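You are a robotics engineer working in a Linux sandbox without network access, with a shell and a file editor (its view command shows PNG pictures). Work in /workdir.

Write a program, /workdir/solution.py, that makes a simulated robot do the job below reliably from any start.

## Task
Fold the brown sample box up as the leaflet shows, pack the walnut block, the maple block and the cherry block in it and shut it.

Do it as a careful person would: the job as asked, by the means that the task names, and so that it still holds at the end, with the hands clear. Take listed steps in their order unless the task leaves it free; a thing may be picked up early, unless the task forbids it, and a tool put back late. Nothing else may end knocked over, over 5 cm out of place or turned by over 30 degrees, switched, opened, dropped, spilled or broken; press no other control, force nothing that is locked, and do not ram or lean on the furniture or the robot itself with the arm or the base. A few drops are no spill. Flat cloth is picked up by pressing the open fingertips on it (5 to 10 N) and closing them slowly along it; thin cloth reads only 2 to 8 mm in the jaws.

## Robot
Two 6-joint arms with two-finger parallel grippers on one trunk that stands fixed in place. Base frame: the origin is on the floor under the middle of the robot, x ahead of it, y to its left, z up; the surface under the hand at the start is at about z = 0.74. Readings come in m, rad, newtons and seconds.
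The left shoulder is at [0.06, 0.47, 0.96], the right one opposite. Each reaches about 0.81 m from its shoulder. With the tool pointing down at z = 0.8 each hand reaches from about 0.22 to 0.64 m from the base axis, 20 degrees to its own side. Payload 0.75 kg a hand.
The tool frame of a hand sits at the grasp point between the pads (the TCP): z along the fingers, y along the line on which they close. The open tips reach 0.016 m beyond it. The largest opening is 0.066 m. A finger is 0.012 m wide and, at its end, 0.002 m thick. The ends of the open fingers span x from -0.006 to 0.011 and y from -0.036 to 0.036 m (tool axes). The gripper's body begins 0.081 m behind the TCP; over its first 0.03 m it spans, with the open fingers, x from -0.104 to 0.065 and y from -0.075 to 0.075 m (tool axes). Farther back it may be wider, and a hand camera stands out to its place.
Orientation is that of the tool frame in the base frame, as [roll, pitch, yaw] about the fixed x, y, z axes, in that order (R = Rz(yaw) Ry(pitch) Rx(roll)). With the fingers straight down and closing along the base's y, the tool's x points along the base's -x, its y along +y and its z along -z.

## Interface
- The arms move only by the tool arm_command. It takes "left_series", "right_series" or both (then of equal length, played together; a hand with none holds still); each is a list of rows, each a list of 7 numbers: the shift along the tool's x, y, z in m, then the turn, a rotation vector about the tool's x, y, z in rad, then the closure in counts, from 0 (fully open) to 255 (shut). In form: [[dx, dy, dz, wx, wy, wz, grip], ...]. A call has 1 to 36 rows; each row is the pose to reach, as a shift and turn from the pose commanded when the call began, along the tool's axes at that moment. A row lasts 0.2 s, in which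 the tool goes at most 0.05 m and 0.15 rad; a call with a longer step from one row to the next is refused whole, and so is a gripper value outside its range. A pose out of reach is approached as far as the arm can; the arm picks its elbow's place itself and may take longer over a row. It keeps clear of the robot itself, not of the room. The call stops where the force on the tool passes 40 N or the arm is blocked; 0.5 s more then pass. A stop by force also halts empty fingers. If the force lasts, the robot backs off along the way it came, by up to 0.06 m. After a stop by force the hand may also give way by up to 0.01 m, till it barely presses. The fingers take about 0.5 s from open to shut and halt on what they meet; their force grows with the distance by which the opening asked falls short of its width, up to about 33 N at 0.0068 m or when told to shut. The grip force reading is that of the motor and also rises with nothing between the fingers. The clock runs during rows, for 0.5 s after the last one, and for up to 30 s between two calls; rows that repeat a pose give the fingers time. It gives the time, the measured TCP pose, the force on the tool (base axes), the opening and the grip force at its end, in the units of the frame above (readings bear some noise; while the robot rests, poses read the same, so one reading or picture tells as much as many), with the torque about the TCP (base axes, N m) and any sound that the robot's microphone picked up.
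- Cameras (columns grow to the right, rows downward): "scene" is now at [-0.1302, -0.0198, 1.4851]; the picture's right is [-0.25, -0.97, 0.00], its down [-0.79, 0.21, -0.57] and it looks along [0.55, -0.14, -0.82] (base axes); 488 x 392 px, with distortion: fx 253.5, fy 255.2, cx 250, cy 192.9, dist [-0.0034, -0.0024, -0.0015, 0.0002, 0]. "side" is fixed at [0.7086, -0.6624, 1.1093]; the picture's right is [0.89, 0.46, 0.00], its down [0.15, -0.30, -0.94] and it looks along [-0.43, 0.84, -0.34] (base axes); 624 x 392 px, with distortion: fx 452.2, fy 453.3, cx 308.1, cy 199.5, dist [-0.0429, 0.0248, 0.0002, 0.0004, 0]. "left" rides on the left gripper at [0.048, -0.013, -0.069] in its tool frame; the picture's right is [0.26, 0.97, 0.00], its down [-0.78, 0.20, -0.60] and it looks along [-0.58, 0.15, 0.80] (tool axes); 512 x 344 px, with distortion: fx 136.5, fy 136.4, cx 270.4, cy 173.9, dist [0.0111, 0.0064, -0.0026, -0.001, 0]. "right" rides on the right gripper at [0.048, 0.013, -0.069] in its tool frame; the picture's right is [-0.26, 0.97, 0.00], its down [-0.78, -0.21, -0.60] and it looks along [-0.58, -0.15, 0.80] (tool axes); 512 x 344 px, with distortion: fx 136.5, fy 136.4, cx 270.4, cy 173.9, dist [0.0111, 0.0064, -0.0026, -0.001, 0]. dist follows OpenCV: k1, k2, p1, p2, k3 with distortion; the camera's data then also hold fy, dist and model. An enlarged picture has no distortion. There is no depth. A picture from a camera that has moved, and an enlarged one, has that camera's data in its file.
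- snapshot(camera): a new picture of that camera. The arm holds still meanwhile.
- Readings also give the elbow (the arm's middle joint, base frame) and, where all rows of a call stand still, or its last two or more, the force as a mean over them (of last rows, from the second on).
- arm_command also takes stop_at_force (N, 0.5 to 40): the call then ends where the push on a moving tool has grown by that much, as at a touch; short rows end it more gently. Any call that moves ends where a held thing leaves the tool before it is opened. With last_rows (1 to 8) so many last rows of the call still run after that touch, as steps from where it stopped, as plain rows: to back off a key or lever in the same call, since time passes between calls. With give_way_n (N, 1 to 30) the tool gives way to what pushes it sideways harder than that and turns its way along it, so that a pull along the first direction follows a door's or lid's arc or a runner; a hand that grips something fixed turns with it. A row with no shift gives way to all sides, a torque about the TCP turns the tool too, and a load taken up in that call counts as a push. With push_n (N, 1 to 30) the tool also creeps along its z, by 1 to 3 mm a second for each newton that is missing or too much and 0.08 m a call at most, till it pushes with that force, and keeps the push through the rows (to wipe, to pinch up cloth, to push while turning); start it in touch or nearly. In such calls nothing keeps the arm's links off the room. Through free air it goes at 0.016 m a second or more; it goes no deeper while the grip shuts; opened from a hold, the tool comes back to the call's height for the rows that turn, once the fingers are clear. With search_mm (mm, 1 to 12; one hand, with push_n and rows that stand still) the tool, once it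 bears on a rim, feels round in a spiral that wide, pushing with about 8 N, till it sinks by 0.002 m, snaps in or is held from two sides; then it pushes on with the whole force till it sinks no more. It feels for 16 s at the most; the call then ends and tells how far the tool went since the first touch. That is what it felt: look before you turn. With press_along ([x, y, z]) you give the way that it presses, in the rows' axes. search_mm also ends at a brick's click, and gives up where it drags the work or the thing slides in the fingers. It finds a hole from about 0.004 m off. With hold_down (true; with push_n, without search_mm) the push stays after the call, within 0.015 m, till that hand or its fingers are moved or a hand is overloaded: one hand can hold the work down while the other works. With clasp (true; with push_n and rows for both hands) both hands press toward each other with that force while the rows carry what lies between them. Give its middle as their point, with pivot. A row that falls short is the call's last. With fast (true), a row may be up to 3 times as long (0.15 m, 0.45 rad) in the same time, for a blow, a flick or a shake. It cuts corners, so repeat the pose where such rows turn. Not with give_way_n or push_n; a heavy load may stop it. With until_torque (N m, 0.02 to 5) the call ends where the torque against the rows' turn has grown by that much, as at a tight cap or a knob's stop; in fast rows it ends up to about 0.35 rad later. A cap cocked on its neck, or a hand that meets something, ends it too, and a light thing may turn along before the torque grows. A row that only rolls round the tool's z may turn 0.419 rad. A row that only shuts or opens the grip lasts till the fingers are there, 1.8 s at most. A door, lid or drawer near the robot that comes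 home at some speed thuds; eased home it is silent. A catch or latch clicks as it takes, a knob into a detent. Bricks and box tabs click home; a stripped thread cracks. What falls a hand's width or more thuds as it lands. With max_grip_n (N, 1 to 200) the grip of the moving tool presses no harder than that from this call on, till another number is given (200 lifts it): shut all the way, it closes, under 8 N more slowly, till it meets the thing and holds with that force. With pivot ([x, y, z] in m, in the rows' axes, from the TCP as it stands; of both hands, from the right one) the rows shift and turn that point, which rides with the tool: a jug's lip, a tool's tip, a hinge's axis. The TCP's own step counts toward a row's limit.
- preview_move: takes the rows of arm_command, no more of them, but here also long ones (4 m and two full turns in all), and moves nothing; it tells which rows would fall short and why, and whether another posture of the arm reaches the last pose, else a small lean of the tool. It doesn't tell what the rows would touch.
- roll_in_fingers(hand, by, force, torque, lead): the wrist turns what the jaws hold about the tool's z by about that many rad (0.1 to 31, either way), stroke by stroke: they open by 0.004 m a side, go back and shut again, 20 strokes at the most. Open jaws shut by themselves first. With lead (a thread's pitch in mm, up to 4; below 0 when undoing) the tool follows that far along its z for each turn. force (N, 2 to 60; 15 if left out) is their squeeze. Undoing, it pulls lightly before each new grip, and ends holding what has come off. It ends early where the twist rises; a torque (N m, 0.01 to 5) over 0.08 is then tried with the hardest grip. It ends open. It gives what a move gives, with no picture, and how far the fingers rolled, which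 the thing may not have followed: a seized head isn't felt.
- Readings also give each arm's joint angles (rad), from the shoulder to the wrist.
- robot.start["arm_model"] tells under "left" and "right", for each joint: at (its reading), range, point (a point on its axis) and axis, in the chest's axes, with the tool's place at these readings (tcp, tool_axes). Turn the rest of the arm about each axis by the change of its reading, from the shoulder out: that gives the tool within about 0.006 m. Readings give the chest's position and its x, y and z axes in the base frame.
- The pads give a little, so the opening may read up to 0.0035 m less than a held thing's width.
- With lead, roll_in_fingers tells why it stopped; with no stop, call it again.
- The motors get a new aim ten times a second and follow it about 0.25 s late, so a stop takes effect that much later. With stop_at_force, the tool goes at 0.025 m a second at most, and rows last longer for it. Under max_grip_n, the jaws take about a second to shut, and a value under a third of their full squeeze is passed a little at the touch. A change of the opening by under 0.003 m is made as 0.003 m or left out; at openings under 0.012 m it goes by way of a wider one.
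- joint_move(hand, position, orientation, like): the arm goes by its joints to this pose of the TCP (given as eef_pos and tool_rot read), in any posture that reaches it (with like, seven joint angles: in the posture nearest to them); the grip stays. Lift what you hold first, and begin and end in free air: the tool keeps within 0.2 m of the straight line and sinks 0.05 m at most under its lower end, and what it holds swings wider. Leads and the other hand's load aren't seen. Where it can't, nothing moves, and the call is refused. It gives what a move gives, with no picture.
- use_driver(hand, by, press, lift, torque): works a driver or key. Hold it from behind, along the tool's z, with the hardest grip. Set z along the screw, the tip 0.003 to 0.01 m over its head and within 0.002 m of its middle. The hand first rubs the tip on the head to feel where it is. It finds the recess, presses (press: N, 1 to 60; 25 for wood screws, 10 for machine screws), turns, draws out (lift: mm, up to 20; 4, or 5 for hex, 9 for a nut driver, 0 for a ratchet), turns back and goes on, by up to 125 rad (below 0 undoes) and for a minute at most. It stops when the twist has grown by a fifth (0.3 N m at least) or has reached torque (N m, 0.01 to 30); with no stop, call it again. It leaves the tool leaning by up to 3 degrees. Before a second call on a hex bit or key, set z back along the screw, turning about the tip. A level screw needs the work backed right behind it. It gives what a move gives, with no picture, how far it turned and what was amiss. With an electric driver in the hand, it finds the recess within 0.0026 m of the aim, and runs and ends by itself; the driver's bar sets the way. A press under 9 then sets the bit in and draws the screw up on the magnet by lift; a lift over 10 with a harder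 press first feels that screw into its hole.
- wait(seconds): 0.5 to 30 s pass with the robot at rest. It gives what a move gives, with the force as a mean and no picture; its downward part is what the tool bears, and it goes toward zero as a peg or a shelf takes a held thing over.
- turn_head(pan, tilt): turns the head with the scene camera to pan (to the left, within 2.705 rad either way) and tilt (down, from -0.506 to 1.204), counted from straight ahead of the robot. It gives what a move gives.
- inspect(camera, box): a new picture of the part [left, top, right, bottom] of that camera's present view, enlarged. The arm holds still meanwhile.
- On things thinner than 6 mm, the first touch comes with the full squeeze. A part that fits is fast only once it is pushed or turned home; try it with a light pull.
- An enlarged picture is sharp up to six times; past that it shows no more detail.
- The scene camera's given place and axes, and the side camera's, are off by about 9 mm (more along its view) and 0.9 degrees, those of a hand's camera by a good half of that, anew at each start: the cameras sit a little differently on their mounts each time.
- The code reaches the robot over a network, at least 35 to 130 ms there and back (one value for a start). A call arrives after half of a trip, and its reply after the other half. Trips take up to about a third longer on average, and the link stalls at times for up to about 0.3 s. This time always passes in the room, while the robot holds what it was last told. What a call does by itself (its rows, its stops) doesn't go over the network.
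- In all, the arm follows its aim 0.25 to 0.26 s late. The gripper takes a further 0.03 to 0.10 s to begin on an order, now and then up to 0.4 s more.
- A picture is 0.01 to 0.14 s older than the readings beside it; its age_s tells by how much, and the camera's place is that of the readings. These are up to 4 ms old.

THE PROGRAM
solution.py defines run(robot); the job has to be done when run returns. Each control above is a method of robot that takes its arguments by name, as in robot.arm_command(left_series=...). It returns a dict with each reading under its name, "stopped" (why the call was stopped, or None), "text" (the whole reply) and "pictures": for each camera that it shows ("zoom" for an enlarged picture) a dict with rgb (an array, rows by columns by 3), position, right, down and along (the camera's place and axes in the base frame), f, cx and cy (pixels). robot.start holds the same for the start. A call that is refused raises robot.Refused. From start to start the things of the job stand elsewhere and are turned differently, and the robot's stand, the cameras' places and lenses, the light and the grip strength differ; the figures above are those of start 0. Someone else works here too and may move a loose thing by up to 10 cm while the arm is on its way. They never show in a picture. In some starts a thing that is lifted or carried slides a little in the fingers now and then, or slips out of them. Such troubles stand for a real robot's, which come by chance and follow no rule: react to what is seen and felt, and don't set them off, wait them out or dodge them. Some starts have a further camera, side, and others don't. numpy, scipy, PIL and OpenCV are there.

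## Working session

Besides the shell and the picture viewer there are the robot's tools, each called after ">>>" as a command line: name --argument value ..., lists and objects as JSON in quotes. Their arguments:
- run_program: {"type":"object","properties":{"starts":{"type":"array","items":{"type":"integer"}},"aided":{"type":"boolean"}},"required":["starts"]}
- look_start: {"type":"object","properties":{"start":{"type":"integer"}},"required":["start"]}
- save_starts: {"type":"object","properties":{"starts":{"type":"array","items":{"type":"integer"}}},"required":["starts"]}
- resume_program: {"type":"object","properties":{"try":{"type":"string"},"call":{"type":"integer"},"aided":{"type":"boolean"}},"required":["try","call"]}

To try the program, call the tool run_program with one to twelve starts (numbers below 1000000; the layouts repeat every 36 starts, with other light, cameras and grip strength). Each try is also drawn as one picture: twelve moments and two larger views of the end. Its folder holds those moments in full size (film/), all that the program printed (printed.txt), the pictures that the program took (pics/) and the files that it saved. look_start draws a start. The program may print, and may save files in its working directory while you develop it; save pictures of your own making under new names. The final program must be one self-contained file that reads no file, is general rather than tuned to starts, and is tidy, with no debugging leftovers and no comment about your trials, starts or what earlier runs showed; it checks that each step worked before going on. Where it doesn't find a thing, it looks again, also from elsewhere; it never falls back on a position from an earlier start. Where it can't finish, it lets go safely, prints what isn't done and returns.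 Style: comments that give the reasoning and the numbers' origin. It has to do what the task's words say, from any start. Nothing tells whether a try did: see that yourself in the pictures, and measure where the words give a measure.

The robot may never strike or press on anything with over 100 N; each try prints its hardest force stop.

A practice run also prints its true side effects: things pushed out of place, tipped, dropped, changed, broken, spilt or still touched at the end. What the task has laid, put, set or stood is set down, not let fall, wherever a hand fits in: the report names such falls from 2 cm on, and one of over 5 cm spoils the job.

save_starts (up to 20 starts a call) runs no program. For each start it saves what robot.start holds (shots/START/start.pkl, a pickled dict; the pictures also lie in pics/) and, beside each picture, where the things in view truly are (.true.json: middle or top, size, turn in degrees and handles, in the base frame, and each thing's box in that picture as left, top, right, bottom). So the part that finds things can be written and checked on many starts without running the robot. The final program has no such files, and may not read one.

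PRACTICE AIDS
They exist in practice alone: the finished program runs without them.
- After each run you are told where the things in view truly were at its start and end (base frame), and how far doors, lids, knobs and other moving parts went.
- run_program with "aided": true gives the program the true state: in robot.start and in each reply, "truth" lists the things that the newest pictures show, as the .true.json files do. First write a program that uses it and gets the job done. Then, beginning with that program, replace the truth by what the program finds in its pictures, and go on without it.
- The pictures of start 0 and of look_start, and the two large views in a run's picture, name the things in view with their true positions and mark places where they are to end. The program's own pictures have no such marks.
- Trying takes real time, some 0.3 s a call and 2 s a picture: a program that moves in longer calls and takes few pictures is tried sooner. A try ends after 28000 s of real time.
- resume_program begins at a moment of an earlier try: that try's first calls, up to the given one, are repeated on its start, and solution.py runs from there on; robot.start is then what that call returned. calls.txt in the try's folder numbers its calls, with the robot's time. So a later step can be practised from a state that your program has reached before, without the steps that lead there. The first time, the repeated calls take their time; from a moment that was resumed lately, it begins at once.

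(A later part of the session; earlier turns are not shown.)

```bash
cd /workdir && cat src/c_vision.py
```

```text
# ---------------------------------------------------------------- pictures

OUTLINE = [(0, -176.1), (27.5, -176.1), (29.5, -179), (60.5, -179), (62.5, -176.1), (76, -176.1), (78.6, -127.1),
           (82.5, -127.1), None,
           (84.2, -127.1), (84.2, -136.7), (114.8, -136.7), (124.7, -116.9), (124.7, -78.6), (126.6, -78.6),
           (126.6, 78.6), (124.7, 78.6), (124.7, 110.3), (114.8, 130.6), (84.2, 130.6), None,
           (77.8, 133.3), (84.2, 134.4), (92.3, 139.8), (102.2, 151.5), (114.4, 172.4), (114.4, 258.4),
           (77.8, 272.4), (77.8, 279.6), (72.7, 280), (61.2, 316), (0, 316), None,
           (26.9, -77), (26.9, -72.4), (63.3, -72.4), (63.3, -77), (26.9, -77)]


def outline_samples():
    points, normals = [], []
    for a, b in zip(OUTLINE[:-1], OUTLINE[1:]):
        if a is None or b is None or np.hypot(*np.subtract(b, a)) < 6:
            continue
        length, t = np.hypot(*np.subtract(b, a)), unit(np.subtract(b, a))
        count = max(1, int((length - 3) / 4))
        for s, side in itertools.product((np.arange(count) + 0.5) / count, (1, -1)):
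            p = a + t * (1.5 + s * (length - 3))
            points.append([side * p[0] * MM, p[1] * MM, CARD / 2])
            normals.append([side * t[1], -t[0], 0])
    return np.array(points), np.array(normals)


RIM, RIM_OUT = outline_samples()


def sample(image, uv):
    grid = np.asarray(uv, np.float32).reshape(len(uv), -1, 2)
    values = cv2.remap(image, grid[..., 0], grid[..., 1], cv2.INTER_LINEAR, borderMode=cv2.BORDER_REPLICATE)
    return values.reshape(uv.shape[:-1] + image.shape[2:])


class View:
    """A picture and the camera that took it."""

    def __init__(self, picture):
        self.rgb = picture["rgb"].astype(np.float32)
        self.height, self.width = self.rgb.shape[:2]
        self.f = np.array([picture["f"], picture.get("fy", picture["f"])])
        self.centre = np.array([picture["cx"], picture["cy"]])
        self.dist = picture.get("dist")
        u, _, v = np.linalg.svd(np.column_stack([picture["right"], picture["down"], picture["along"]]))
        self.told = self.pose = pose(picture["position"], u @ v)
        self.free = np.ones(self.rgb.shape[:2], np.float32)
        self.warm = cv2.GaussianBlur(self.rgb[..., 0] - self.rgb[..., 2], (0, 0), 0.7)

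    def lens(self, points):
        """Pixels of points given in the camera's frame."""
        xy = points[..., :2] / np.maximum(points[..., 2:], 1e-3)
        if self.dist is not None:
            k1, k2, p1, p2, k3 = self.dist
            x, y = np.moveaxis(np.clip(xy, -4, 4), -1, 0)
            r2 = x * x + y * y
            k = 1 + r2 * (k1 + r2 * (k2 + r2 * k3))
            xy = np.stack([x * k + 2 * p1 * x * y + p2 * (r2 + 2 * x * x), y * k + p1 * (r2 + 2 * y * y) + 2 * p2 * x * y], -1)
        return self.centre + self.f * xy

    def pixels(self, points):
        return self.lens(apply(inverse(self.pose), points))

    def inside(self, uv, margin=3):
        return ((uv > margin) & (uv < [self.width - 1 - margin, self.height - 1 - margin])).all(-1)

    def hide(self, corners, margin):
        """Mark the pixels behind a convex thing as of no use."""
        local = apply(inverse(self.pose), corners)
        i, j = np.triu_indices(len(local), 1)
        dense = np.concatenate([local[i] + s * (local[j] - local[i]) for s in np.linspace(0, 1, 7)])
        dense = dense[dense[:, 2] > 0.004]
        if len(dense) > 2:
            hull = cv2.convexHull(np.clip(self.lens(dense), -3000, 3000).astype(np.int32))
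            cv2.fillConvexPoly(self.free, hull, 0)
            cv2.polylines(self.free, [hull], True, 0, 2 * margin + 1)


def fit_blank(view, X, reaches=(16, 10, 6, 4, 3, 2, 2)):
    """Refine the flat blank's pose X in a camera's frame from the steps from card to table.
    Returns the pose, its information matrix, and the number and share of the rim's points that fit."""
    along = np.cross(RIM_OUT, [0, 0, 1.0])
    for reach in reaches:
        uv = view.lens(apply(X, RIM))
        t = unit(view.lens(apply(X, RIM + 1e-4 * along)) - uv)
        n = np.column_stack([t[:, 1], -t[:, 0]])
        n *= np.sign(((view.lens(apply(X, RIM + 1e-4 * RIM_OUT)) - uv) * n).sum(1))[:, None]
        steps = np.arange(-reach - 1, reach + 1.01, 0.5)
        line = uv[:, None] + n[:, None] * steps[:, None]
        warm = sample(view.warm, line)
        drop = (warm[:, :-2] - warm[:, 2:]) * (sample(view.free, line)[:, 1:-1] > 0.99)
        i, k = np.arange(len(uv)), np.clip(drop.argmax(1), 1, drop.shape[1] - 2)
        a, b, c = drop[i, k - 1], drop[i, k], drop[i, k + 1]
        edge = uv + n * (steps[k + 1] + 0.25 * np.clip((a - c) / np.minimum(a - 2 * b + c, -1e-6), -2, 2))[:, None]
        seen = (apply(X, RIM)[:, 2] > 0.02) & view.inside(uv) & (sample(view.free, uv[:, None])[:, 0] > 0.99)
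        used = seen & (b > 3)
        if used.sum() < 20:
            return X, np.zeros((6, 6)), 0, 0
        for _ in range(4):
            local = apply(X, RIM)
            miss = ((edge - view.lens(local)) * n).sum(1)
            slope = np.column_stack([((view.lens(local + d) - view.lens(local)) * n).sum(1) / 1e-5 for d in 1e-5 * np.eye(3)])
            J = np.hstack([slope, np.cross(local, slope)])
            weight = used / (1 + (miss / max(0.4, reach / 4)) ** 2)
            information = J.T @ (J * weight[:, None])
            damping = np.diag([1e4] * 3 + [1e2] * 3) * (reach / 4) ** 2 * (10 if reach > 5 else 1)
            X = twist(np.linalg.solve(information + damping, J.T @ (weight * miss))) @ X
    good = (used & (np.abs(miss) < 1)).sum()
    return X, information, good, good / seen.sum()


def search_blank(view, X):
    """As fit_blank, from a guess that may be some degrees off: first try turns of the camera."""
    best = []
    for a, b in itertools.product(np.radians(np.arange(-10, 10.1, 1.25)), repeat=2):
        Y = pose(R=rot([a, b, 0])) @ X
        local = apply(Y, RIM)
        uv = view.lens(local)
        n = unit(view.lens(apply(Y, RIM + 1e-4 * RIM_OUT)) - uv)
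        pair = np.stack([uv - 4 * n, uv + 4 * n], 1)
        seen = (local[:, 2] > 0.02) & view.inside(uv) & (sample(view.free, pair).min(1) > 0.99)
        best.append((np.clip(-np.diff(sample(view.warm, pair))[:, 0], -20, 20) @ seen, a, b))
    fits = [fit_blank(view, pose(R=rot([a, b, 0])) @ X) for _, a, b in sorted(best)[-3:] + [(0, 0, 0)]]
    return max(fits, key=lambda fit: fit[2] * fit[3])


def table_map(view, xs, ys):
    """The picture redrawn on the table's plane: colours and points, with x down the rows."""
    x, y = np.meshgrid(xs, ys, indexing="ij")
    points = np.stack([x, y, np.full_like(x, TABLE)], -1)
    return sample(view.rgb, view.pixels(points)), points


def overhead(view, middle, half, step):
    """What a camera in the same place would see if it looked straight down: on the table, a pixel is `step` wide everywhere."""
    xs, ys = (m + np.arange(-h, h, step) for m, h in zip(middle, half))
    rgb, points = table_map(view, xs, ys)
    eye, uv = view.pose[:3, 3], view.pixels(points)
    top = View({"rgb": rgb, "f": (eye[2] - TABLE) / step, "cx": (eye[1] - ys[0]) / step, "cy": (eye[0] - xs[0]) / step,
                "position": eye, "right": [0, 1, 0], "down": [1, 0, 0], "along": [0, 0, -1]})
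    top.free, top.step = np.float32(view.inside(uv) & (sample(view.free, uv) > 0.99)), step
    return top


def find_table_edge(view):
    """The y at which the table ends on the right: the first step in colour that runs all along x."""
    ys = np.arange(-0.28, -0.55, -0.005)
    colours = np.log(table_map(view, np.arange(0.28, 0.56, 0.005), ys)[0] + 5)
    # The bare top's grain makes steps of up to 0.06, its edge one of over 0.25.
    steps = np.median(np.abs(colours[:, 3:] - colours[:, :-3]).max(-1), 0)
    return ys[np.argmax(np.r_[steps > 0.12, True]) + 2]


def find_leaflet(view):
    """The x of the leaflet's foot and the y of its two ends: it is the largest white thing."""
    colours, points = table_map(view, np.arange(0.5, 0.8, 0.003), np.arange(-0.5, 0.7, 0.003))
    white = colours.min(-1)
    _, labels, stats, _ = cv2.connectedComponentsWithStats(np.uint8(white > 0.72 * np.percentile(white, 95)))
    sheet = points[labels == 1 + stats[1:, cv2.CC_STAT_AREA].argmax()]
    foot = sheet[sheet[:, 0] < sheet[:, 0].min() + 0.03]
    return foot[:, 0].min() - 0.01, foot[:, 1].min(), foot[:, 1].max()


def calibrate(arms, shots, blank):
    """Fit joint offsets, base shift and camera mount of both arms, and the blank's place,
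    to shots of (arm, joints, camera in the tip frame as told, blank in the camera, information)."""
    spread = np.r_[np.tile(np.r_[[0.012, 0.012, 0.015, 0.04, 0.04, 0.04], [0.006] * 3, [0.005] * 3, [0.008] * 3], 2), 0.03, 0.03, 0.1]
    floor = np.diag([0.0004 ** 2] * 3 + [0.0015 ** 2] * 3)
    roots = [np.linalg.cholesky(np.linalg.inv(0.4 * np.linalg.inv(s[4] + np.eye(6)) + floor)).T for s in shots]

    def take(x):
        x = x * spread
        for arm, part in zip(arms, (x[:15], x[15:30])):
            arm.offsets, arm.shift, arm.mount = part[:6], part[6:9], twist(part[9:])
        return on_table(*(blank + x[30:]))

    def misses(x):
        B = take(x)
        return np.concatenate([x] + [root @ untwist(X @ inverse(B) @ arm.tip(q) @ camera @ arm.mount)
                                     for root, (arm, q, camera, X, _) in zip(roots, shots)])

    fit = least_squares(misses, np.zeros(33), method="lm")
    return take(fit.x), np.sqrt((fit.fun[33:].reshape(-1, 6) ** 2).mean(1))


# Hand poses that look at the blank from many postures: x, y, z, lean's heading, lean, jaws' turn.
CALIBRATION = [(0.32, 0.22, 0.88, 90, 10, 60), (0.38, 0.10, 0.85, 170, 30, 0), (0.36, 0.0, 0.85, 115, 30, 30),
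               (0.33, 0.10, 0.86, 120, 15, -40), (0.30, 0.18, 0.86, -30, 15, -70), (0.40, 0.12, 0.85, 60, 30, -70),
               (0.34, 0.02, 0.84, 120, 25, -130), (0.33, 0.16, 0.86, 70, 45, -90)]


def blur(image, sigma):
    return cv2.GaussianBlur(image, (0, 0), sigma)


def ramp(image, low, high):
    return np.clip((image - low) / (high - low), 0, 1).astype(np.float32)


def paint(view, shapes):
    """Paint convex shapes, given as (corners, channel values), over each other. Drawn twice as fine, for soft edges."""
    image = np.zeros((2 * view.height, 2 * view.width, 2), np.uint8)
    uv = np.int32(np.round(32 * view.pixels(np.vstack([corners for corners, _ in shapes])) + 8))
    for part, (_, values) in zip(np.split(uv, np.cumsum([len(corners) for corners, _ in shapes])), shapes):
        cv2.fillConvexPoly(image, cv2.convexHull(part), values, shift=4)
    return cv2.resize(image, (view.width, view.height), interpolation=cv2.INTER_AREA).astype(np.float32) / 255


class Match:
    """Fits a model to a picture. `shapes(x)` paints it; `seen` and `weight` have the painting's two channels."""

    def __init__(self, view, shapes, seen, weight):
        self.view, self.shapes, self.seen, self.weight = view, shapes, blur(seen, 1.2), weight

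    def miss(self, x):
        return (self.weight * (blur(paint(self.view, self.shapes(x)), 1.2) - self.seen)).ravel()

    def cost(self, x):
        miss = self.miss(x)
        return miss @ miss

    def scan(self, x, k, values):
        """Try these values for one of the parameters."""
        return min((np.r_[x[:k], value, x[k + 1:]] for value in np.r_[x[k], values]), key=self.cost)

    def refine(self, x, steps, spreads, rounds=3):
        """Gauss-Newton with slopes by differences; the spreads hold back what the picture does not show."""
        start = x
        for _ in range(rounds):
            J = np.array([self.miss(x + d / 2) - self.miss(x - d / 2) for d in np.diag(steps)])
            rows = np.flatnonzero(np.abs(J).max(0) > 0.01)
            J, hold, first = J[:, rows], 10 * (steps / spreads) ** 2, x
            for _ in range(4):
                x = x - steps * np.linalg.solve(J @ J.T + np.diag(hold + 0.3), J @ self.miss(x)[rows] + hold * (x - start) / steps)
            if np.abs((x - first) / steps).max() < 0.7:
                break
        return x

    def search(self, x, turns, reach):
        """Try all places within reach, at these turns; x begins with the model's x, y and yaw."""
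        small, best = functools.partial(cv2.resize, dsize=None, fx=1 / 3, fy=1 / 3, interpolation=cv2.INTER_AREA), []
        step = 3 * self.view.step
        border = int(reach / step)
        gain = np.pad(small((self.weight ** 2 * (2 * self.seen - 1))[..., 0]), border)
        for yaw in x[2] + turns:
            y = np.r_[x[:2], yaw, x[3:]]
            gains = cv2.matchTemplate(gain, small(paint(self.view, self.shapes(y))[..., 0]), cv2.TM_CCORR)
            y[:2] += step * (np.array(np.unravel_index(gains.argmax(), gains.shape)) - border)
            best.append((gains.max(), len(best), y))
        return max(best)[2]


def warmth(view):
    """Log of red over blue, less that of the table, which fills most of each picture. Card has 0.48, white 0.12."""
    rgb = blur(view.rgb, 0.6) + 2
    ratio = np.log(rgb[..., 0] / rgb[..., 2])
    return ratio - np.percentile(ratio[view.free > 0], 25)


def match_box(view):
    """The box shows by its outline against the table and, card on card, by the dashes of its corrugated edges."""
    warm, bright = warmth(view), np.log(view.rgb.mean(-1) + 2)
    dashes = ramp(blur(np.abs(bright - blur(bright, 1.5)), 1.0), 0.03, 0.09)
    inner = cv2.erode(np.float32(blur(warm, 2) > 0.3), np.ones((5, 5)))
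    eye = view.pose[:3, 3]

    def shapes(x):
        frames, result = Box.of(x).frames(), []
        # Seen from above, the higher panels cover the lower ones.
        for name in sorted(PANELS, key=lambda name: frames[name][2] @ MIDDLE[name]):
            slab = apply(frames[name], SLABS[name])
            result.append((slab.reshape(-1, 3), (255, 0)))
            toward = (eye - frames[name][:3, 3]) @ frames[name][:3, :2]
            result += [(slab[:, [k - 1, k]].reshape(-1, 3), (255, 255)) for k, out in CUT_EDGES[name] if out @ toward > 0]
        return result

    return Match(view, shapes, np.dstack([ramp(warm, 0.1, 0.42), dashes]), np.dstack([view.free, view.free * inner]))


def fit_box(match, box, loose):
    """The box near where it was. The loose panels may stand at any angle; the others hardly move."""
    x, free = box.numbers(), [3 + CREASES.index(name) for name in loose]
    steps = np.r_[0.002, 0.002, 0.012, [1.0 if name in ("back wall", "lid") else 4.0 for name in CREASES]]
    spreads = np.r_[0.02, 0.02, 0.1, [30.0 if name in loose else 2.0 for name in CREASES]]
    if not loose:
        return match.refine(x, steps, spreads)
    fits = []
    for chain in (0, 1):
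        y = x.copy()
        if chain:
            y[[k for k, name in zip(free, loose) if "ear" not in name or len(loose) == 1]] = 90
        for k in free[:0:-1] + free:
            y = match.scan(y, k, np.arange(-70 if "ear" in CREASES[k - 3] else 0, 125, 5.0))
        fits.append(match.refine(y, steps, spreads))
    return min(fits, key=match.cost)
```

```bash
cd /workdir && sed -n 1,360p src/d_job.py
```

```text
# ---------------------------------------------------------------- the job

# Here both arms reach all creases, and a hand at the near ones clears the robot's deck.
WORK_X, WORK_Y = 0.39, -0.108
# With a straighter elbow than this (rad), the joints' friction reads as 30 N and sets off force stops.
BENT = 0.73
# N m that a crease 150 mm long takes while it gives way.
CREASE_TORQUE = 0.24
# mm from the front crease to the inner wall's edge, and m that the jaws read on the finished front wall at most.
FRONT, DOUBLE_WALL = DEPTH["front wall"] + DEPTH["wall top"] + DEPTH["inner wall"], 0.0105


class Hands:
    """What the two hands do, whatever they work on."""

    def __init__(self, robot):
        self.robot, self.body = robot, Body(robot)
        self.left, self.right = self.arms = self.body.arms
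        self.box, self.blocks, self.leaflet, self.table_edge = None, {}, None, None

    def other(self, arm):
        return self.right if arm is self.left else self.left

    def move(self, paths, **options):
        self.body.move(paths, **options)

    def safe_height(self, arm):
        """Over this height a hand clears the box; the right one never has to pass over the open lid."""
        if not self.box:
            return 0.9
        skip = LID if arm is self.right and 10 < self.box.angles["back wall"] and self.box.angles["lid"] < 30 else ()
        return max(self.box.corners(name)[:, 2].max() for name in PANELS if name not in skip) + 0.045

    def rise(self, *arms):
        """Take the hands straight up till they are over everything, or as far as they reach."""
        paths = {}
        for arm in arms:
            tip = arm.tip(arm.planned)
            way = max(self.safe_height(arm) - tip[2, 3], 0.006)
            while way > 0.006 and arm.joints_for(moved(tip, way * UP)) is None:
                way -= 0.005
            # The push is let off first, or the rising fingers would drag the box along.
            paths[arm] = [Point(moved(tip, 0.002 * UP), step=0.0011), Point(moved(tip, way * UP), step=0.015)]
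        self.move(paths, max_grip_n=200)

    def travel(self, goals, opening=None):
        """Bring hands that are in free air over their goals."""
        for arm in goals:
            if arm.unsure:
                self.body.fix_aim(arm, moved(arm.tip(), 0.02 * UP))
        self.move({arm: [Point(moved(tip, UP * max(self.safe_height(arm) - tip[2, 3], 0)), opening, step=0.04, by_joints=True)]
                   for arm, tip in goals.items()}, learn=True)

    def approach(self, goals, opening):
        """Travel to the box. Unless a hand holds it, someone may have moved it meanwhile."""
        self.travel(goals, opening)
        if all(arm in goals or arm.tip()[2, 3] > TABLE + 0.07 for arm in self.arms):
            self.check_box()

    def check_box(self):
        before = self.box
        self.look()
        if self.box.away_from(before) > 0.008:
            raise Setback("the box was moved")

    def retire(self, *arms):
        """Put hands aside, where they hide nothing from the head's camera."""
        self.travel({arm: rest(arm) for arm in arms})

    def back_off(self):
        """Let go and draw both hands out along their fingers, whatever they were at."""
        for arm in self.arms:
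            tip = arm.tip()
            if tip[2, 3] < self.safe_height(arm) + 0.03:
                with contextlib.suppress(Setback):
                    self.move({arm: [Point(tip, min(arm.width + 0.012, OPEN), dwell=3)]}, max_grip_n=200)
                    # A panel may be wedged between the fingers, so they go on opening as they draw out.
                    self.move({arm: [Point(tip @ pose([0, 0, -0.012]), OPEN, step=0.003), Point(tip @ pose([0, 0, -0.035]), step=0.008)]})
                with contextlib.suppress(Setback):
                    self.rise(arm)

    def attempt(self, action):
        """Run an action and end with the hands aside; False if it met a setback."""
        try:
            action()
            self.retire(*self.arms)
            return True
        except Setback as setback:
            print("setback:", setback)
            self.back_off()
            self.retire(*self.arms)
            return False

    @staticmethod
    def easiest(arm, options, lift=0.07):
        """Of equally good paths (lists of tip poses) the one in reach that rolls the wrist least."""
        rated = []
        for tips in options:
            postures = [arm.joints_for(moved(tip, height * UP)) for tip in tips for height in (0, lift)]
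            if all(q is not None and q[2] > BENT and q[4] > 0.3 and np.minimum(q - JOINT_LOW, JOINT_HIGH - q).min() > 0.06
                   for q in postures):
                rated.append((np.abs(np.array(postures)[:, 5]).max(), len(rated), tips))
        return min(rated)[2] if rated else None

    def set_down(self, goals, force):
        """Set shut fingertips down at their goals and leave them pressing."""
        self.move({arm: [Point(moved(tip, 0.006 * UP), step=0.015), Point(tip, push=-force * UP, step=0.003)]
                   for arm, tip in goals.items()})

    def press(self, goals, force):
        self.approach(goals, 0.0)
        self.set_down(goals, force)


class Carrier(Hands):
    """Handling of the blocks."""

    def grips(self, arm, block, goal, lift=0.07):
        """Tip poses for holding a block across its width where it lies and at a goal, or None."""
        for by in range(0, 31, 5):
            # The lower corner of the fingertips stays 7 mm over the block's underside.
            height = 0.007 + 0.006 * np.sin(np.radians(by)) - block.size[2] / 2
            holds = [pose([0, 0, height], lean(0, way * by, jaws)) for way in (1, -1) for jaws in (0, 180)]
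            options = [[block.place @ hold, goal @ pose(R=rot_z(end)) @ hold] for hold in holds for end in (0, np.pi)]
            tips = self.easiest(arm, [tips for tips in options if self.off_leaflet(arm, tips, block)], lift)
            if tips:
                return tips
        return None

    def off_leaflet(self, arm, tips, block):
        """Whether hand and block stay clear of the leaflet, which leans back by 30 degrees, on the way between two poses."""
        ends = [arm.joints_for(tip) for tip in tips]
        if any(q is None for q in ends):
            return False
        hand = np.vstack(hand_hulls(OPEN))
        load = np.vstack([hand, apply(inverse(tips[0]), block.corners())])
        corners = np.vstack([apply(tips[0], hand)] + [apply(arm.tip(q), load) for q in np.linspace(*ends, 9)[1:]])
        foot, low, high = self.leaflet
        beside = (corners[:, 1] < low - 0.04) | (corners[:, 1] > high + 0.04)
        return (beside | (corners[:, 0] < foot - 0.005 + 0.4 * (corners[:, 2] - TABLE))).all()

    def work_area(self):
        """Points that cover all places where the box will lie."""
        work = on_table(WORK_X, WORK_Y, 0)
        return np.vstack([footprint(blend(self.box.place, work, s)) for s in (0, 0.33, 0.67, 1)]
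                         + [footprint(on_table(WORK_X, 0.015, 0))])

    def other_blocks(self, name):
        return np.vstack([block.footprint() for other, block in self.blocks.items() if other != name])

    def parking(self, name):
        """Free spots right of the work area. From there the blocks get into the box without passing over its lid."""
        area, others, block, spots = self.work_area(), self.other_blocks(name), self.blocks[name], []
        for x in (0.40, 0.53, 0.66, 0.27, 0.57):
            for y in np.arange(-0.3, max(self.table_edge + 0.04, -0.435), -0.01):
                spot = on_table(x, y, 0, block.size[2] / 2)
                # An open finger needs 36 mm beside a block.
                ground = np.vstack([outline(spot, block.size / 2), outline(spot, (0.02, 0.032))])
                if gap(area, outline(spot, block.size / 2)) > 0.036 and gap(others, ground) > 0.024:
                    spots.append(spot)
                    break
        return spots

    def relay(self, name):
        """Free spots in the middle, where the right hand can take over from the left; those on the bare table first."""
        block, card, others = self.blocks[name], footprint(self.box.place), self.other_blocks(name)
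        bare, covered = [], []
        for x, y, yaw in itertools.product(np.arange(0.38, 0.53, 0.02), (0, -0.03, 0.03, -0.06), (0, np.pi / 2)):
            spot = on_table(x, y, yaw, block.size[2] / 2)
            area = outline(spot, block.size / 2)
            if gap(others, area) > 0.035 and area[:, 0].max() < self.leaflet[0] - 0.02:
                if gap(card, area) > 0.012:
                    bare.append(spot)
                else:
                    covered.append(moved(spot, CARD * UP))
        parking = self.parking(name)
        return (spot for spot in bare + covered if any(self.grips(self.right, Block(spot, block.size), end) for end in parking))

    def pull(self, name):
        """Draw a block that is too far out toward the nearer arm, with a fingertip on its top."""
        block = self.blocks[name]
        top = block.place[:3, 3] + UP * (block.size[2] / 2 + 0.002)
        arm = min(self.arms, key=lambda a: np.linalg.norm(a.shoulder - top))
        toward = np.degrees(np.arctan2(*(arm.shoulder - top)[1::-1]))
        others = np.vstack([footprint(self.box.place), self.other_blocks(name)])
        ways = [0.05 * heading(toward + turn) for turn in (0, -25, 25, -50, 50)]
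        way = max(ways, key=lambda w: min(gap(others, block.footprint() + w[:2]), 0.02))
        # A finger near the leading edge would tip the block up, so it bears behind the middle.
        top = top - 0.36 * block.size[1] * unit(way)
        for by in range(20, 56, 5):
            tips = self.easiest(arm, [[pose(p, lean(toward, by, toward + 180)) for p in (top, top + way)]])
            if tips:
                self.travel({arm: tips[0]}, 0.0)
                shift = self.block_shift(name, arm)
                tips = [shift @ tip for tip in tips]
                self.set_down({arm: tips[0]}, 8)
                self.move({arm: [Point(tips[1], push=-8 * UP + 3 * unit(way), step=0.006)]})
                return self.rise(arm)
        raise Trouble(f"the {name} block is out of reach")

    @contextlib.contextmanager
    def holding(self, name, arm, tip):
        """Take hold of a block for what follows; after a setback it is put back where it was."""
        self.travel({arm: moved(tip, 0.07 * UP)}, OPEN)
        tip = self.block_shift(name, arm) @ tip
        self.move({arm: [Point(moved(tip, 0.02 * UP), step=0.015), Point(tip, step=0.006)]})
        self.move({arm: [Point(tip, 0.0, dwell=4)]}, max_grip_n=25)
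        self.check_grip(name, arm)
        try:
            yield tip
        except Setback:
            with contextlib.suppress(Setback):
                self.check_grip(name, arm)
                self.rise(arm)
                self.travel({arm: tip})
                self.check_grip(name, arm)
                self.put(name, arm, tip)
            raise

    def check_grip(self, name, arm):
        if abs(arm.width + 0.001 - self.blocks[name].size[1]) > 0.005:
            raise Setback(f"the {name} block is not in the fingers")

    def put(self, name, arm, tip):
        self.move({arm: [Point(moved(tip, 0.006 * UP), step=0.012), Point(moved(tip, -0.001 * UP), step=0.003, dwell=1)]})
        self.move({arm: [Point(arm.tip(arm.planned), self.blocks[name].size[1] + 0.005, dwell=2)]})
        self.rise(arm)

    def carry(self, name, arm, start, end):
        """Move a block on the table, just high enough to clear the others."""
        with self.holding(name, arm, start) as start:
            self.move({arm: [Point(moved(start, 0.03 * UP), step=0.012), Point(moved(end, 0.03 * UP), step=0.025, by_joints=True)]})
            self.check_grip(name, arm)
            self.put(name, arm, end)

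    def clear_block(self, todo):
        """One move toward clearing the work area: the right hand parks, the left one relays, or a far block is drawn in."""
        for arm, spots in ((self.right, self.parking), (self.left, self.relay)):
            for name in sorted(todo, key=lambda n: np.linalg.norm(self.blocks[n].place[:3, 3] - arm.shoulder)):
                for spot in spots(name):
                    tips = self.grips(arm, self.blocks[name], spot)
                    if tips:
                        self.carry(name, arm, *tips)
                        self.blocks[name] = Block(spot, self.blocks[name].size)
                        return
        self.pull(min(todo, key=lambda name: self.blocks[name].place[0, 3]))

    def clear_table(self):
        """The blank has to be pulled out to where the blocks lie, so they are put aside first."""
        for _ in range(16):
            self.find_blocks()
            area = self.work_area()
            todo = [name for name, block in self.blocks.items()
                    if block.place[1, 3] > -0.27 or gap(area, block.footprint()) < 0.02]
            if not todo:
                return
            self.attempt(lambda: self.clear_block(todo))
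        raise Trouble("the blocks could not be put aside")

    def packed(self, name):
        """Whether a block lies on the floor, clear of where the wings and the flap will go."""
        corners = apply(inverse(self.box.place), self.blocks[name].corners())
        return (np.abs(corners[:, :2]) < [0.074, 0.069]).all() and corners[:, 2].max() < 0.041

    def pack_block(self, name, x):
        block = self.blocks[name]
        slot = self.box.place @ pose([x * MM, 0.002, (CARD + block.size[2]) / 2], rot_z(np.pi / 2))
        for arm in (self.right, self.left):
            # The block passes 12 mm over the wall, or over the lid where only the left hand reaches it.
            lift = self.safe_height(arm) - TABLE - 0.034
            tips = self.grips(arm, block, slot, lift + 0.02)
            if tips:
                break
        else:
            return self.pull(name)
        end = tips[1]
        with self.holding(name, arm, tips[0]) as start:
            if arm is self.right and start[1, 3] < self.box.at(0, -170)[1]:
                # It stays low for as long as it can, in case it slips.
                before = moved(end, -0.17 * self.box.place[:3, 1])
                self.move({arm: [Point(moved(start, 0.025 * UP), step=0.012), Point(moved(before, 0.025 * UP), step=0.025, by_joints=True)]})
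                self.check_grip(name, arm)
                start = before
            self.move({arm: [Point(moved(start, lift * UP), step=0.012), Point(moved(end, lift * UP), step=0.025, by_joints=True)]})
            self.check_grip(name, arm)
            self.put(name, arm, end)
        self.blocks[name] = Block(slot, block.size)

    def pack(self):
        """Side by side; the middle one goes in last, as the fingers have no room between a block and a wall."""
        slots = dict(zip(BLOCKS, (43, -43, 0)))
        for _ in range(10):
            self.look()
            self.find_blocks()
            todo = [name for name in BLOCKS if not self.packed(name)]
            if not todo:
                return
            self.attempt(lambda: self.pack_block(todo[0], slots[todo[0]]))
        raise Trouble("not all blocks are in the box")


class Folder(Carrier):
    """Ways to move the box and to bend its creases."""

    def hold(self, arm, x, y, most=30, force=21):
        """Pin the box to the table. The hand leans out of the other's way, with its big camera behind it."""
        for by in range(most, -1, -5):
            tip = pose(self.box.at(x, y, 5), self.box.place[:3, :3] @ lean(-90 * arm.sign, by, -90 * arm.sign))
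            q = arm.joints_for(tip)
            if q is not None and q[4] > 0.5:
                self.press({arm: tip}, force)
                return self.check_box()
        raise Trouble(f"the box is out of the {arm.name} hand's reach")

    def poke(self, arm, points):
        """Poses of a shut hand at these points, leaning to its own side as little as reach allows."""
        for by in range(15, 46, 5):
            tips = self.easiest(arm, [[pose(p, lean(-90 * arm.sign, by, 90 * arm.sign)) for p in points]])
            if tips:
                return tips
        return None

    def slide(self, there):
        """Slide the flat blank under two fingertips; each takes the first of its spots in reach."""
        paths = {}
        for arm, rows in ((self.left, (220, 180)), (self.right, (-50, -10))):
            for spot in itertools.product((0, 30, 60, 100), rows):
                ends = [box.at(*spot, 5) for box in (self.box, there)]
                if arm not in paths and ends[0][0] > 0.26 and self.poke(arm, ends):
                    paths[arm] = self.poke(arm, ends)
        if len(paths) < 2:
            raise Trouble("the blank is out of reach")
        self.press({arm: tips[0] for arm, tips in paths.items()}, 10)
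        ways = {arm: tips[1][:3, 3] - tips[0][:3, 3] for arm, tips in paths.items()}
        longest = max(np.linalg.norm(way) for way in ways.values())
        # Card slides on the table with a friction of 0.4.
        self.move({arm: [Point(blend(*paths[arm], s), push=-10 * UP + 4 * unit(ways[arm]), step=1)
                         for s in np.linspace(0, 1, int(longest / 0.006) + 3)] for arm in paths})
        self.box = Box(there.place, self.box.angles)
        self.rise(*self.arms)

    def drag(self, there, wall):
        """Slide the box by a standing wall."""
        arm = self.right if self.box.place[1, 3] + there.place[1, 3] < 0 else self.left
        motion = there.place @ inverse(self.box.place)
        self.pinch(arm, wall, 0, [lambda tip: motion @ tip])
        self.box = Box(there.place, self.box.angles)
        self.let_go(arm)
        self.rise(arm)

    def settle(self, y, within):
        """Bring the box to lie square, with its floor's middle at this y."""
        there = Box(on_table(WORK_X, y, 0))
        walls = [wall for wall in ("near side", "far side") if self.box.angles[wall] > 60]
        for _ in range(5):
            if self.box.away_from(there) < within:
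                return
            self.attempt(lambda: self.drag(there, walls[0]) if walls else self.slide(there))
```

```bash
cd /workdir && sed -n 360,700p src/d_job.py
```

```text
            self.attempt(lambda: self.drag(there, walls[0]) if walls else self.slide(there))
            self.look()
        raise Trouble("the box could not be brought to the work place")

    def until(self, name, angle, action, y=WORK_Y, within=0.012, tries=4):
        """Repeat an action, with the box at y, till the panel is seen to stay at this angle or over."""
        for _ in range(tries):
            if self.box.angles[name] >= angle:
                return
            self.settle(y, within)
            self.attempt(action)
            self.look(name)
        if self.box.angles[name] < angle:
            raise Trouble(f"the {name} does not stay folded")

    def plan(self, arm, path, least=0):
        """`path(aside)` for the least lean toward the shoulder at which the arm is not stretched out."""
        for stretch in (BENT, 0.5):
            for aside in range(least, 36, 5):
                points = path(aside)
                tips = [point.tip for point in points] + [moved(point.tip, 0.06 * UP) for point in (points[0], points[-1])]
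                postures = [arm.joints_for(tip) for tip in tips]
                if all(q is not None and q[2] > stretch and q[4] > 0.25 for q in postures):
                    return points
        raise Trouble(f"the box is out of the {arm.name} hand's reach")

    def stance(self, arm, name, along, back=0, face=1):
        """The frame at a spot on a crease (or `back` mm behind it), and a function that places the hand in it."""
        crease = self.box.crease(name)
        lengthwise = int(abs(crease[0, 0]) > 0.7)
        crease = moved(crease, (self.box.place[:3, lengthwise] * along - crease[:3, 0] * back) * MM)
        toward = np.sign((arm.shoulder - crease[:3, 3]) @ crease[:3, 1])
        # The hand's small camera faces the other hand or, with the jaws along the box, the robot.
        facing = np.array([0, face * arm.sign, 0]) if lengthwise else np.array([-1, 0, 0])
        flip = np.sign(across(crease, 0, 0, 0)[:3, 0] @ facing)
        return crease, lambda u, z, width, tilt, aside: across(crease, u, z, width, tilt, aside * toward, flip)

    def push_over(self, arm, name, along, depth, start, peak, stay=0, back=0, grip=7):
        """Take a panel from `start` to `peak` degrees with the outer finger, and let it spring back.
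        No finger gets under a low edge, so the jaw presses on it and lifts it by friction till it is steep."""
        crease, hand = self.stance(arm, name, along, back)
        out, force, lever = crease[:3, 0], 1.6 * grip, depth - 14
        low = min(depth * cos_sin(start)[1], 14)

        def point(angle, aside):
            c, s = cos_sin(angle)
            late = 1 if start > 35 else np.clip((angle - 45) / 25, 0, 1)
            under = low + (14 - low) * late
            u, z = (depth * c - 0.14 * under, depth * s - under) if angle < 82 else (lever * c, lever * s)
            bend = CREASE_TORQUE * min((angle - start) / 14, 1) / ((depth if angle < 82 else lever) * MM)
            push = late * bend * (c * UP - s * out) + (1 - late) * ((bend - force * s) / max(c, 0.3) * UP - force * out)
            return Point(hand(u + 1.5 * s, z - 1.5 * c, 56 - 12 * late, 8, aside), push=push, step=0.008)

        angles = np.linspace(start, peak, int(np.radians(peak - start) * depth / 5) + 2)
        first, *arc = self.plan(arm, lambda aside: [point(angle, aside) for angle in angles])
        beside = moved(first.tip, out * (0.006 if start > 35 else 0))
        touch = -4 * UP * (low < 14)
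        self.travel({arm: beside}, OPEN)
        self.move({arm: [Point(moved(beside, 0.006 * UP), step=0.012), Point(beside, push=touch, step=0.003)]})
        self.move({arm: [Point(beside, 0.056, 0.3 * first.push + touch, dwell=1),
                         Point(first.tip, 0.044, first.push + touch, dwell=3)]}, max_grip_n=grip)
        self.move({arm: arc})
        if stay:
            # A crease that is held bent for half a minute stays up to 12 degrees farther over.
            self.robot.wait(seconds=stay)
        self.move({arm: [Point(p.tip, step=0.01) for p, angle in zip(arc, angles[1:]) if angle > set_after(peak)][::-2]})
        self.move({arm: [Point(moved(arm.tip(arm.planned), 0.005 * out), OPEN, dwell=1)]}, max_grip_n=200)
        self.rise(arm)

    def sweep(self, name, arm, spot, along, peak, stay=0, depth=None):
        """Fold a panel that stands off the table, while the other hand pins its parent."""
        self.hold(self.other(arm), *spot)
        self.push_over(arm, name, along, depth or DEPTH[name], self.box.angles[name], peak, stay)
        self.rise(self.other(arm))

    def pinch(self, arm, wall, along, motions, least=0, face=-1, push=0):
        """Take a standing wall by its faces and move it as `motions` (functions of the hand's pose) say."""
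        angle, reach = self.box.angles[wall], DEPTH[wall] - 22
        c, s = cos_sin(angle)
        hand = self.stance(arm, wall, along, face=face)[1]

        def path(aside):
            tip = hand(reach * c - 3.4 * (wall == "front wall"), reach * s - 2, 0, 90 - angle, aside)
            return [Point(tip, step=0.012)] + [Point(motion(tip), push=-push * UP, step=0.012) for motion in motions]

        first, *rest_of_path = self.plan(arm, path, least)
        self.approach({arm: first.tip}, 0.034)
        self.move({arm: [first]})
        self.move({arm: [Point(first.tip, 0.0, dwell=4)]}, max_grip_n=25)
        if not EMPTY < arm.width < 0.012:
            raise Setback(f"the {wall} is not in the fingers")
        self.move({arm: rest_of_path})

    def let_go(self, arm):
        tip = arm.tip(arm.planned)
        self.move({arm: [Point(tip, dwell=1), Point(tip, 0.034, dwell=1), Point(tip @ pose([0, 0, -0.035]), step=0.012)]},
                  max_grip_n=200)

    def tip_over(self, name, spot, arm, wall, along, by=42, follow=1.0):
        """First bend of a flat panel: one hand pins it, while the other raises the box by a wall."""
        self.hold(self.other(arm), *spot, 25)
        crease = self.box.crease(name)

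        def tipped(angle, tip):
            return pose((turn(crease, -angle) @ tip)[:3, 3], (turn(crease, -follow * angle) @ tip)[:3, :3])

        angles = np.r_[np.linspace(0, by, 8)[1:], np.linspace(by, set_after(by), 5)[1:]]
        self.pinch(arm, wall, along, [functools.partial(tipped, angle) for angle in angles])
        self.let_go(arm)
        self.rise(*self.arms)


class Job(Folder):
    """The leaflet's steps. Card springs back by nearly half, so each panel is bent well past its place."""

    def lever_up(self):
        """First bend of the far side: it is pinned, and the rest of the blank is raised by the opposite edge."""
        self.hold(self.right, 97, 30, 15)
        self.push_over(self.left, "near side", 30, 163 + DEPTH["near side"], 0, 45, back=163)
        self.rise(self.right)

    def far_side(self):
        self.until("far side", 7, self.lever_up)
        self.until("far side", 79, lambda: self.sweep("far side", self.right, (-15, 35), -45, 166, 30))

    def near_side(self):
        self.until("near side", 7, lambda: self.tip_over("near side", (-97, 55), self.right, "far side", -25))
        self.until("near side", 79, lambda: self.sweep("near side", self.right, (22, 35), -45, 160, 30))

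    def swing_ear(self, name, arm, peak=163):
        """Push an ear round its upright crease with shut fingers that reach 15 mm under its top edge.
        The other hand holds its side wall, which would else lean in and wedge the ear's foot on the card."""
        wall, holder = PANELS[name][0], self.other(arm)
        # Held at 86 degrees, the wall keeps the ear's end 4 mm higher than an upright one would.
        lean_out = turn(self.box.crease(wall), min(86 - self.box.angles[wall], 0))
        self.pinch(holder, wall, 38 * arm.sign, [lambda tip: lean_out @ tip], 30, 1, 8)
        self.look(wall)
        crease = moved(self.box.crease(name), self.box.panel(wall)[:3, 0] * 0.02)
        start = self.box.angles[name]

        def point(angle, clear, aside):
            R = self.box.place[:3, :3] @ lean(-90 * arm.sign, aside, -90 * arm.sign)
            ear = crease @ pose(R=rot_y(-np.radians(angle)))
            # There the shut fingers are 22 mm wide and 15 mm thick.
            half = np.abs(ear[:3, 2] @ R[:, :2]) @ [11, 7.5] + 1.5
            tip = pose(apply(ear, np.array([33, 0, -half - clear]) * MM), R) @ pose([0, 0, 0.015])
            return Point(tip, push=2.5 * ear[:3, 2] * (clear == 0), step=0.008)

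        there, back = np.linspace(start, peak, 17), np.linspace(peak, set_after(peak), 6)[1:]
        path = self.plan(arm, lambda aside: [point(start, 10, aside)] + [point(a, 0, aside) for a in there]
                         + [point(a, 5, aside) for a in back], 25)
        self.travel({arm: path[0].tip}, 0.0)
        self.move({arm: path[:18]})
        self.robot.wait(seconds=3)
        self.move({arm: path[18:]})
        self.rise(arm)
        self.let_go(holder)
        self.rise(holder)

    def ears(self):
        for end, arm in (("front", self.right), ("back", self.left)):
            for name in (f"near {end} ear", f"far {end} ear"):
                self.until(name, 76, lambda: self.swing_ear(name, arm), -0.04, 0.02)

    def roll_over(self):
        """Push the inner wall over the ears with the inner finger, while the outer one backs the front wall."""
        arm = self.right
        self.hold(self.left, 0, 50)
        crease, hand = self.stance(arm, "front wall", 45)
        out = crease[:3, 0]

        def point(u, z, width, tilt=0, push=(0, 0, 0), shut=False):
            """A waypoint with the inner finger's end at (u, z) mm from the front wall's crease."""
            c, s = cos_sin(tilt)
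            return Point(hand(u + width * c, z - width * s, width, tilt, 0), 0.0 if shut else width * MM, push, step=0.006)

        def behind(wall, fold):
            """The finger behind the inner wall's edge, or on its face once that leans in."""
            (c, s), (C, S) = cos_sin(wall), cos_sin(wall + fold)
            if wall + fold <= 90:
                return point(45 * c + 50 * C + 3.5, 45 * s + 50 * S - 18, 40, 20, 3 * (C * UP - S * out))
            # Close to the narrow wall top, the finger bends its outer crease before its inner one.
            lever = 32 - 11 * min(fold / 25, 1) * (wall == 90)
            push = (CREASE_TORQUE / MM / lever if wall == 90 else 4) * (C * UP - S * out) - 2 * out
            return point(45 * c + lever * C + 3.5 * S, 45 * s + lever * S - 1.5 * C, 40, 20, push)

        # The finger sets out a little behind where the panels stand, also after an earlier try.
        angles = self.box.angles
        folded = np.clip(angles["wall top"] + angles["inner wall"] - 20, 0, 80)
        up = [behind(wall, folded) for wall in np.linspace(angles["front wall"] - 6, 90, 12)]
        over, down = [behind(90, fold) for fold in np.linspace(folded, 110, 12)[1:]], []
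        # The finger works down the wall's face to near its edge, for the longest lever. The tabs meet the floor at 66 degrees.
        for angle in np.linspace(14, 66, 11):
            c, s = cos_sin(angle)
            lever, tilt = min(12 + angle / 1.5, 41), 20 * max(1 - angle / 50, 0)
            inward = 6.8 + lever * c + 1.5 * s
            down.append(point(-inward, 44 - lever * s + 1.5 * c, (inward + 2.5) / cos_sin(tilt)[0], tilt, -(2 + 5 * c) * UP))
        self.travel({arm: up[0].tip}, 0.04)
        self.move({arm: up + over})
        for _ in range(3):
            self.move({arm: down})
            # Lifting while the jaws shut takes the load off the tabs, which else would jam on the floor.
            self.move({arm: [point(-16, 7, 18, 0, 4 * out, True)] * 2 + [point(-9, 8, 11, 0, 4 * (out + UP), True)] * 4})
            if arm.width > DOUBLE_WALL:
                self.move({arm: [point(-9, 8, 11, 0, 6 * out + lift * UP, True) for lift in (12, 12, -3, -3) * 3]})
            if arm.width < DOUBLE_WALL:
                return self.seat_tabs(point(-8.3, 7, 10, shut=True))
            self.move({arm: [point(-35, 9, 38), point(-37, 25, 40), point(-34, 46, 40, 20)]})
        raise Setback("the inner wall does not go down")

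    def seat_tabs(self, squeeze):
        """The tabs are a push fit: the right hand keeps them over their slots, the left presses on the wall's top."""
        self.body.heard = ""
        self.box.angles.update(dict.fromkeys(("front wall", "wall top", "inner wall"), 90))
        self.move({self.right: [squeeze] * 6}, max_grip_n=8)
        for y, force in ((-76, 24), (-78, 28), (-74, 30)):
            self.rise(self.left)
            self.look()
            top = pose(self.box.at(-62, y, 47), self.box.place[:3, :3] @ lean(140, 38, 50))
            self.press({self.left: top}, 10)
            self.move({self.left: [Point(top, push=-force * UP, dwell=3)]})
            self.move({self.right: [squeeze] * 6}, max_grip_n=5)
            if self.body.heard.count("click") >= 2:
                break
        self.move({self.right: [Point(squeeze.tip, 0.03, dwell=2)]}, max_grip_n=200)
        self.rise(*self.arms)

    def front_up(self):
        self.until("front wall", 4, lambda: self.tip_over("front wall", (0, -103), self.left, "near side", 40, 34, 0.5), -0.04)
        self.until("front wall", 32, lambda: self.sweep("front wall", self.right, (0, 45), 0, 92, depth=FRONT), -0.04)

    def front_roll(self):
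        self.until("inner wall", 80, self.roll_over, -0.04, tries=3)

    def wings(self):
        self.until("near wing", 7, lambda: self.tip_over("near wing", (-90, 185), self.right, "far side", 45))
        self.until("far wing", 7, lambda: self.tip_over("far wing", (90, 185), self.right, "near side", 45))
        self.until("near wing", 82, lambda: self.sweep("near wing", self.left, (22, 165), 27, 170, 10))
        self.until("far wing", 82, lambda: self.sweep("far wing", self.left, (-15, 165), 27, 170, 5))

    def flap(self):
        """The flap is left at about 70 degrees: its spring against the inner wall is all that keeps the lid shut."""
        self.until("flap", 6, lambda: self.tip_over("flap", (0, 294), self.right, "front wall", 0, 36, 0.7), -0.125, 0.02)
        self.until("flap", 60, lambda: self.sweep("flap", self.left, (-40, 176), 42, 128), -0.125, 0.02)

    def hold_front(self):
        self.press({self.right: pose(self.box.at(0, -77, 48), self.box.place[:3, :3] @ lean(-90, 40, 0))}, 18)
        self.check_box()

    def lift_lid(self, by=62):
        """First bend of the back wall: the flap serves as a handle to raise the lid by."""
        self.hold_front()
        crease, start = self.box.crease("back wall"), self.box.angles["back wall"]
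        # The lid's own crease gives by 15 degrees meanwhile, which is lost on the back wall.
        angles = np.r_[np.linspace(start, by, 8)[1:], np.linspace(by, set_after(by - 15), 5)[1:]] - start
        self.pinch(self.left, "flap", 0, [functools.partial(np.matmul, turn(crease, angle)) for angle in angles])
        self.let_go(self.left)
        self.box.angles["back wall"] = set_after(by - 15)
        self.rise(*self.arms)

    def on_lid(self, back, lid, clear=0):
        """A shut finger on the lid's outside when the two creases are at these angles."""
        # As the lid comes down, the finger draws back from its end to leave room for the other hand.
        short = 18 + 1.55 * max(lid - 18, 0)
        panel = Box(self.box.place, {"back wall": back, "lid": lid}).panel("lid")
        R = self.box.place[:3, :3] @ lean(90, 50, 90)
        # While the lid is flatter than the finger, its end rides on the finger's side as on a ramp.
        ramp = max(1.5 + short * (panel[:3, 2] @ R[:, 2]) / min(panel[:3, 0] @ R[:, 2], -0.5), 0)
        half = 1.5 + 6 * abs(panel[:3, 2] @ R[:, 0]) + ramp + clear
        return pose(apply(panel, np.array([DEPTH["lid"] - short, 0, -half]) * MM), R)

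    def raise_lid(self, clear):
        """Get a finger behind the lid's end and push it up till the back wall stands against the ears."""
        back, lid = self.box.angles["back wall"], self.box.angles["lid"]
        first = self.on_lid(back, lid, clear)
        outside = first @ pose([0, 0, -0.045])
        self.travel({self.left: outside}, 0.0)
        arc = [self.on_lid(back + s * (91 - back), lid + s * (max(lid, 18) - lid)) for s in np.linspace(0, 1, 12)]
        self.move({self.left: [Point(outside, step=0.015), Point(first, step=0.01)] + [Point(tip, step=0.015) for tip in arc]})

    def back_up(self):
        self.hold_front()
        self.raise_lid(9)
        self.robot.wait(seconds=3)
        self.move({self.left: [Point(self.on_lid(a, 0, 5), step=0.015) for a in np.linspace(90, 38, 7)]
                   + [Point(self.on_lid(38, 0, 5) @ pose([0, 0, -0.045]), step=0.012)]})
        self.box.angles.update({"back wall": set_after(90), "lid": 6})
        self.rise(*self.arms)

    def back_wall(self):
        self.until("back wall", 12, self.lift_lid, 0.015, 0.015)
        self.until("back wall", 33, self.back_up, 0.015, 0.015)

    def astride(self, lid, flap, width=46, lever=25):
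        """The right hand astride the lid's end: one fingertip on the lid, the other on the flap's outside."""
        c, s = cos_sin(flap)
        toe = np.array([lever * c + 1.5 * s, 0, lever * s - 1.5 * c])
        slope = np.arcsin((toe[2] + 1.5) / width)
        middle = toe - width / 2 * np.array([np.cos(slope), 0, np.sin(slope)])
        crease = Box(self.box.place, {"back wall": 90, "lid": lid}).crease("flap")
        return pose(apply(crease, middle * MM), self.box.place[:3, :3] @ lean(-90, np.degrees(slope) + lid - 90, 0))

    def tuck(self):
        """The left hand brings the lid down and then backs the box, while the right one guides the flap in."""
        left, right = self.arms
        self.hold_front()
        rear, start = self.box.place[:3, 1], self.box.angles["flap"]
        self.raise_lid(20)
        self.move({left: [Point(self.on_lid(91, lid), step=0.01)
                          for lid in np.linspace(np.clip(self.box.angles["lid"], 18, 58), 58, 10)]})
        holding, first = right.tip(right.planned), self.astride(68, start - 16)
        over = moved(first, 0.06 * UP)
        self.move({right: [Point(moved(holding, 0.002 * UP), step=0.001), Point(holding @ pose([0, 0, -0.05]), step=0.012),
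                           Point(moved(over, -0.06 * rear), 0.046), Point(over), Point(first, step=0.008)]}, max_grip_n=200)
        stop = pose(self.box.at(0, 88, 32), self.box.place[:3, :3] @ lean(90, 35, 90))
        self.move({left: [Point(left.tip(left.planned) @ pose([0, 0, -0.03]), step=0.01), Point(moved(stop, 0.025 * rear + 0.05 * UP)),
                          Point(moved(stop, 0.012 * rear), step=0.012), Point(stop, step=0.004)]})
        # The flap's edge clears the inner wall from 96 degrees on, and is 8 mm inside with the lid at 79.
        states = [*zip(np.linspace(68, 71, 12), np.linspace(start - 16, 110, 12)), *((lid, 110) for lid in np.linspace(71, 80, 8))]
        pushes = [0.13 * max(flap - start, 0) * rear for _, flap in states]
        self.move({right: [Point(self.astride(*state), push=push, step=1) for state, push in zip(states, pushes)],
                   left: [Point(stop, push=-push, step=1) for push in pushes]})
        self.move({right: [Point(moved(self.astride(80, 92), 0.001 * UP), step=0.002)], left: [Point(moved(stop, 0.008 * rear), step=0.002)]})
        home = pose(self.box.at(0, -63, 48.5), self.box.place[:3, :3] @ lean(-90, 0, 0))
        self.move({right: [Point(moved(home, 0.022 * UP), step=0.005), Point(home, push=-UP, step=0.004, dwell=2)]})
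        # The creases lose part of their spring while the lid is kept down.
        self.robot.wait(seconds=30)
        self.move({right: [Point(moved(home, 0.01 * UP), step=0.002)]})
        self.box.angles.update({"back wall": 90, "lid": 90, "flap": 88})
        self.rise(*self.arms)

    def shut(self):
        self.until("lid", 86, self.tuck, 0.015, 0.025, tries=3)
```

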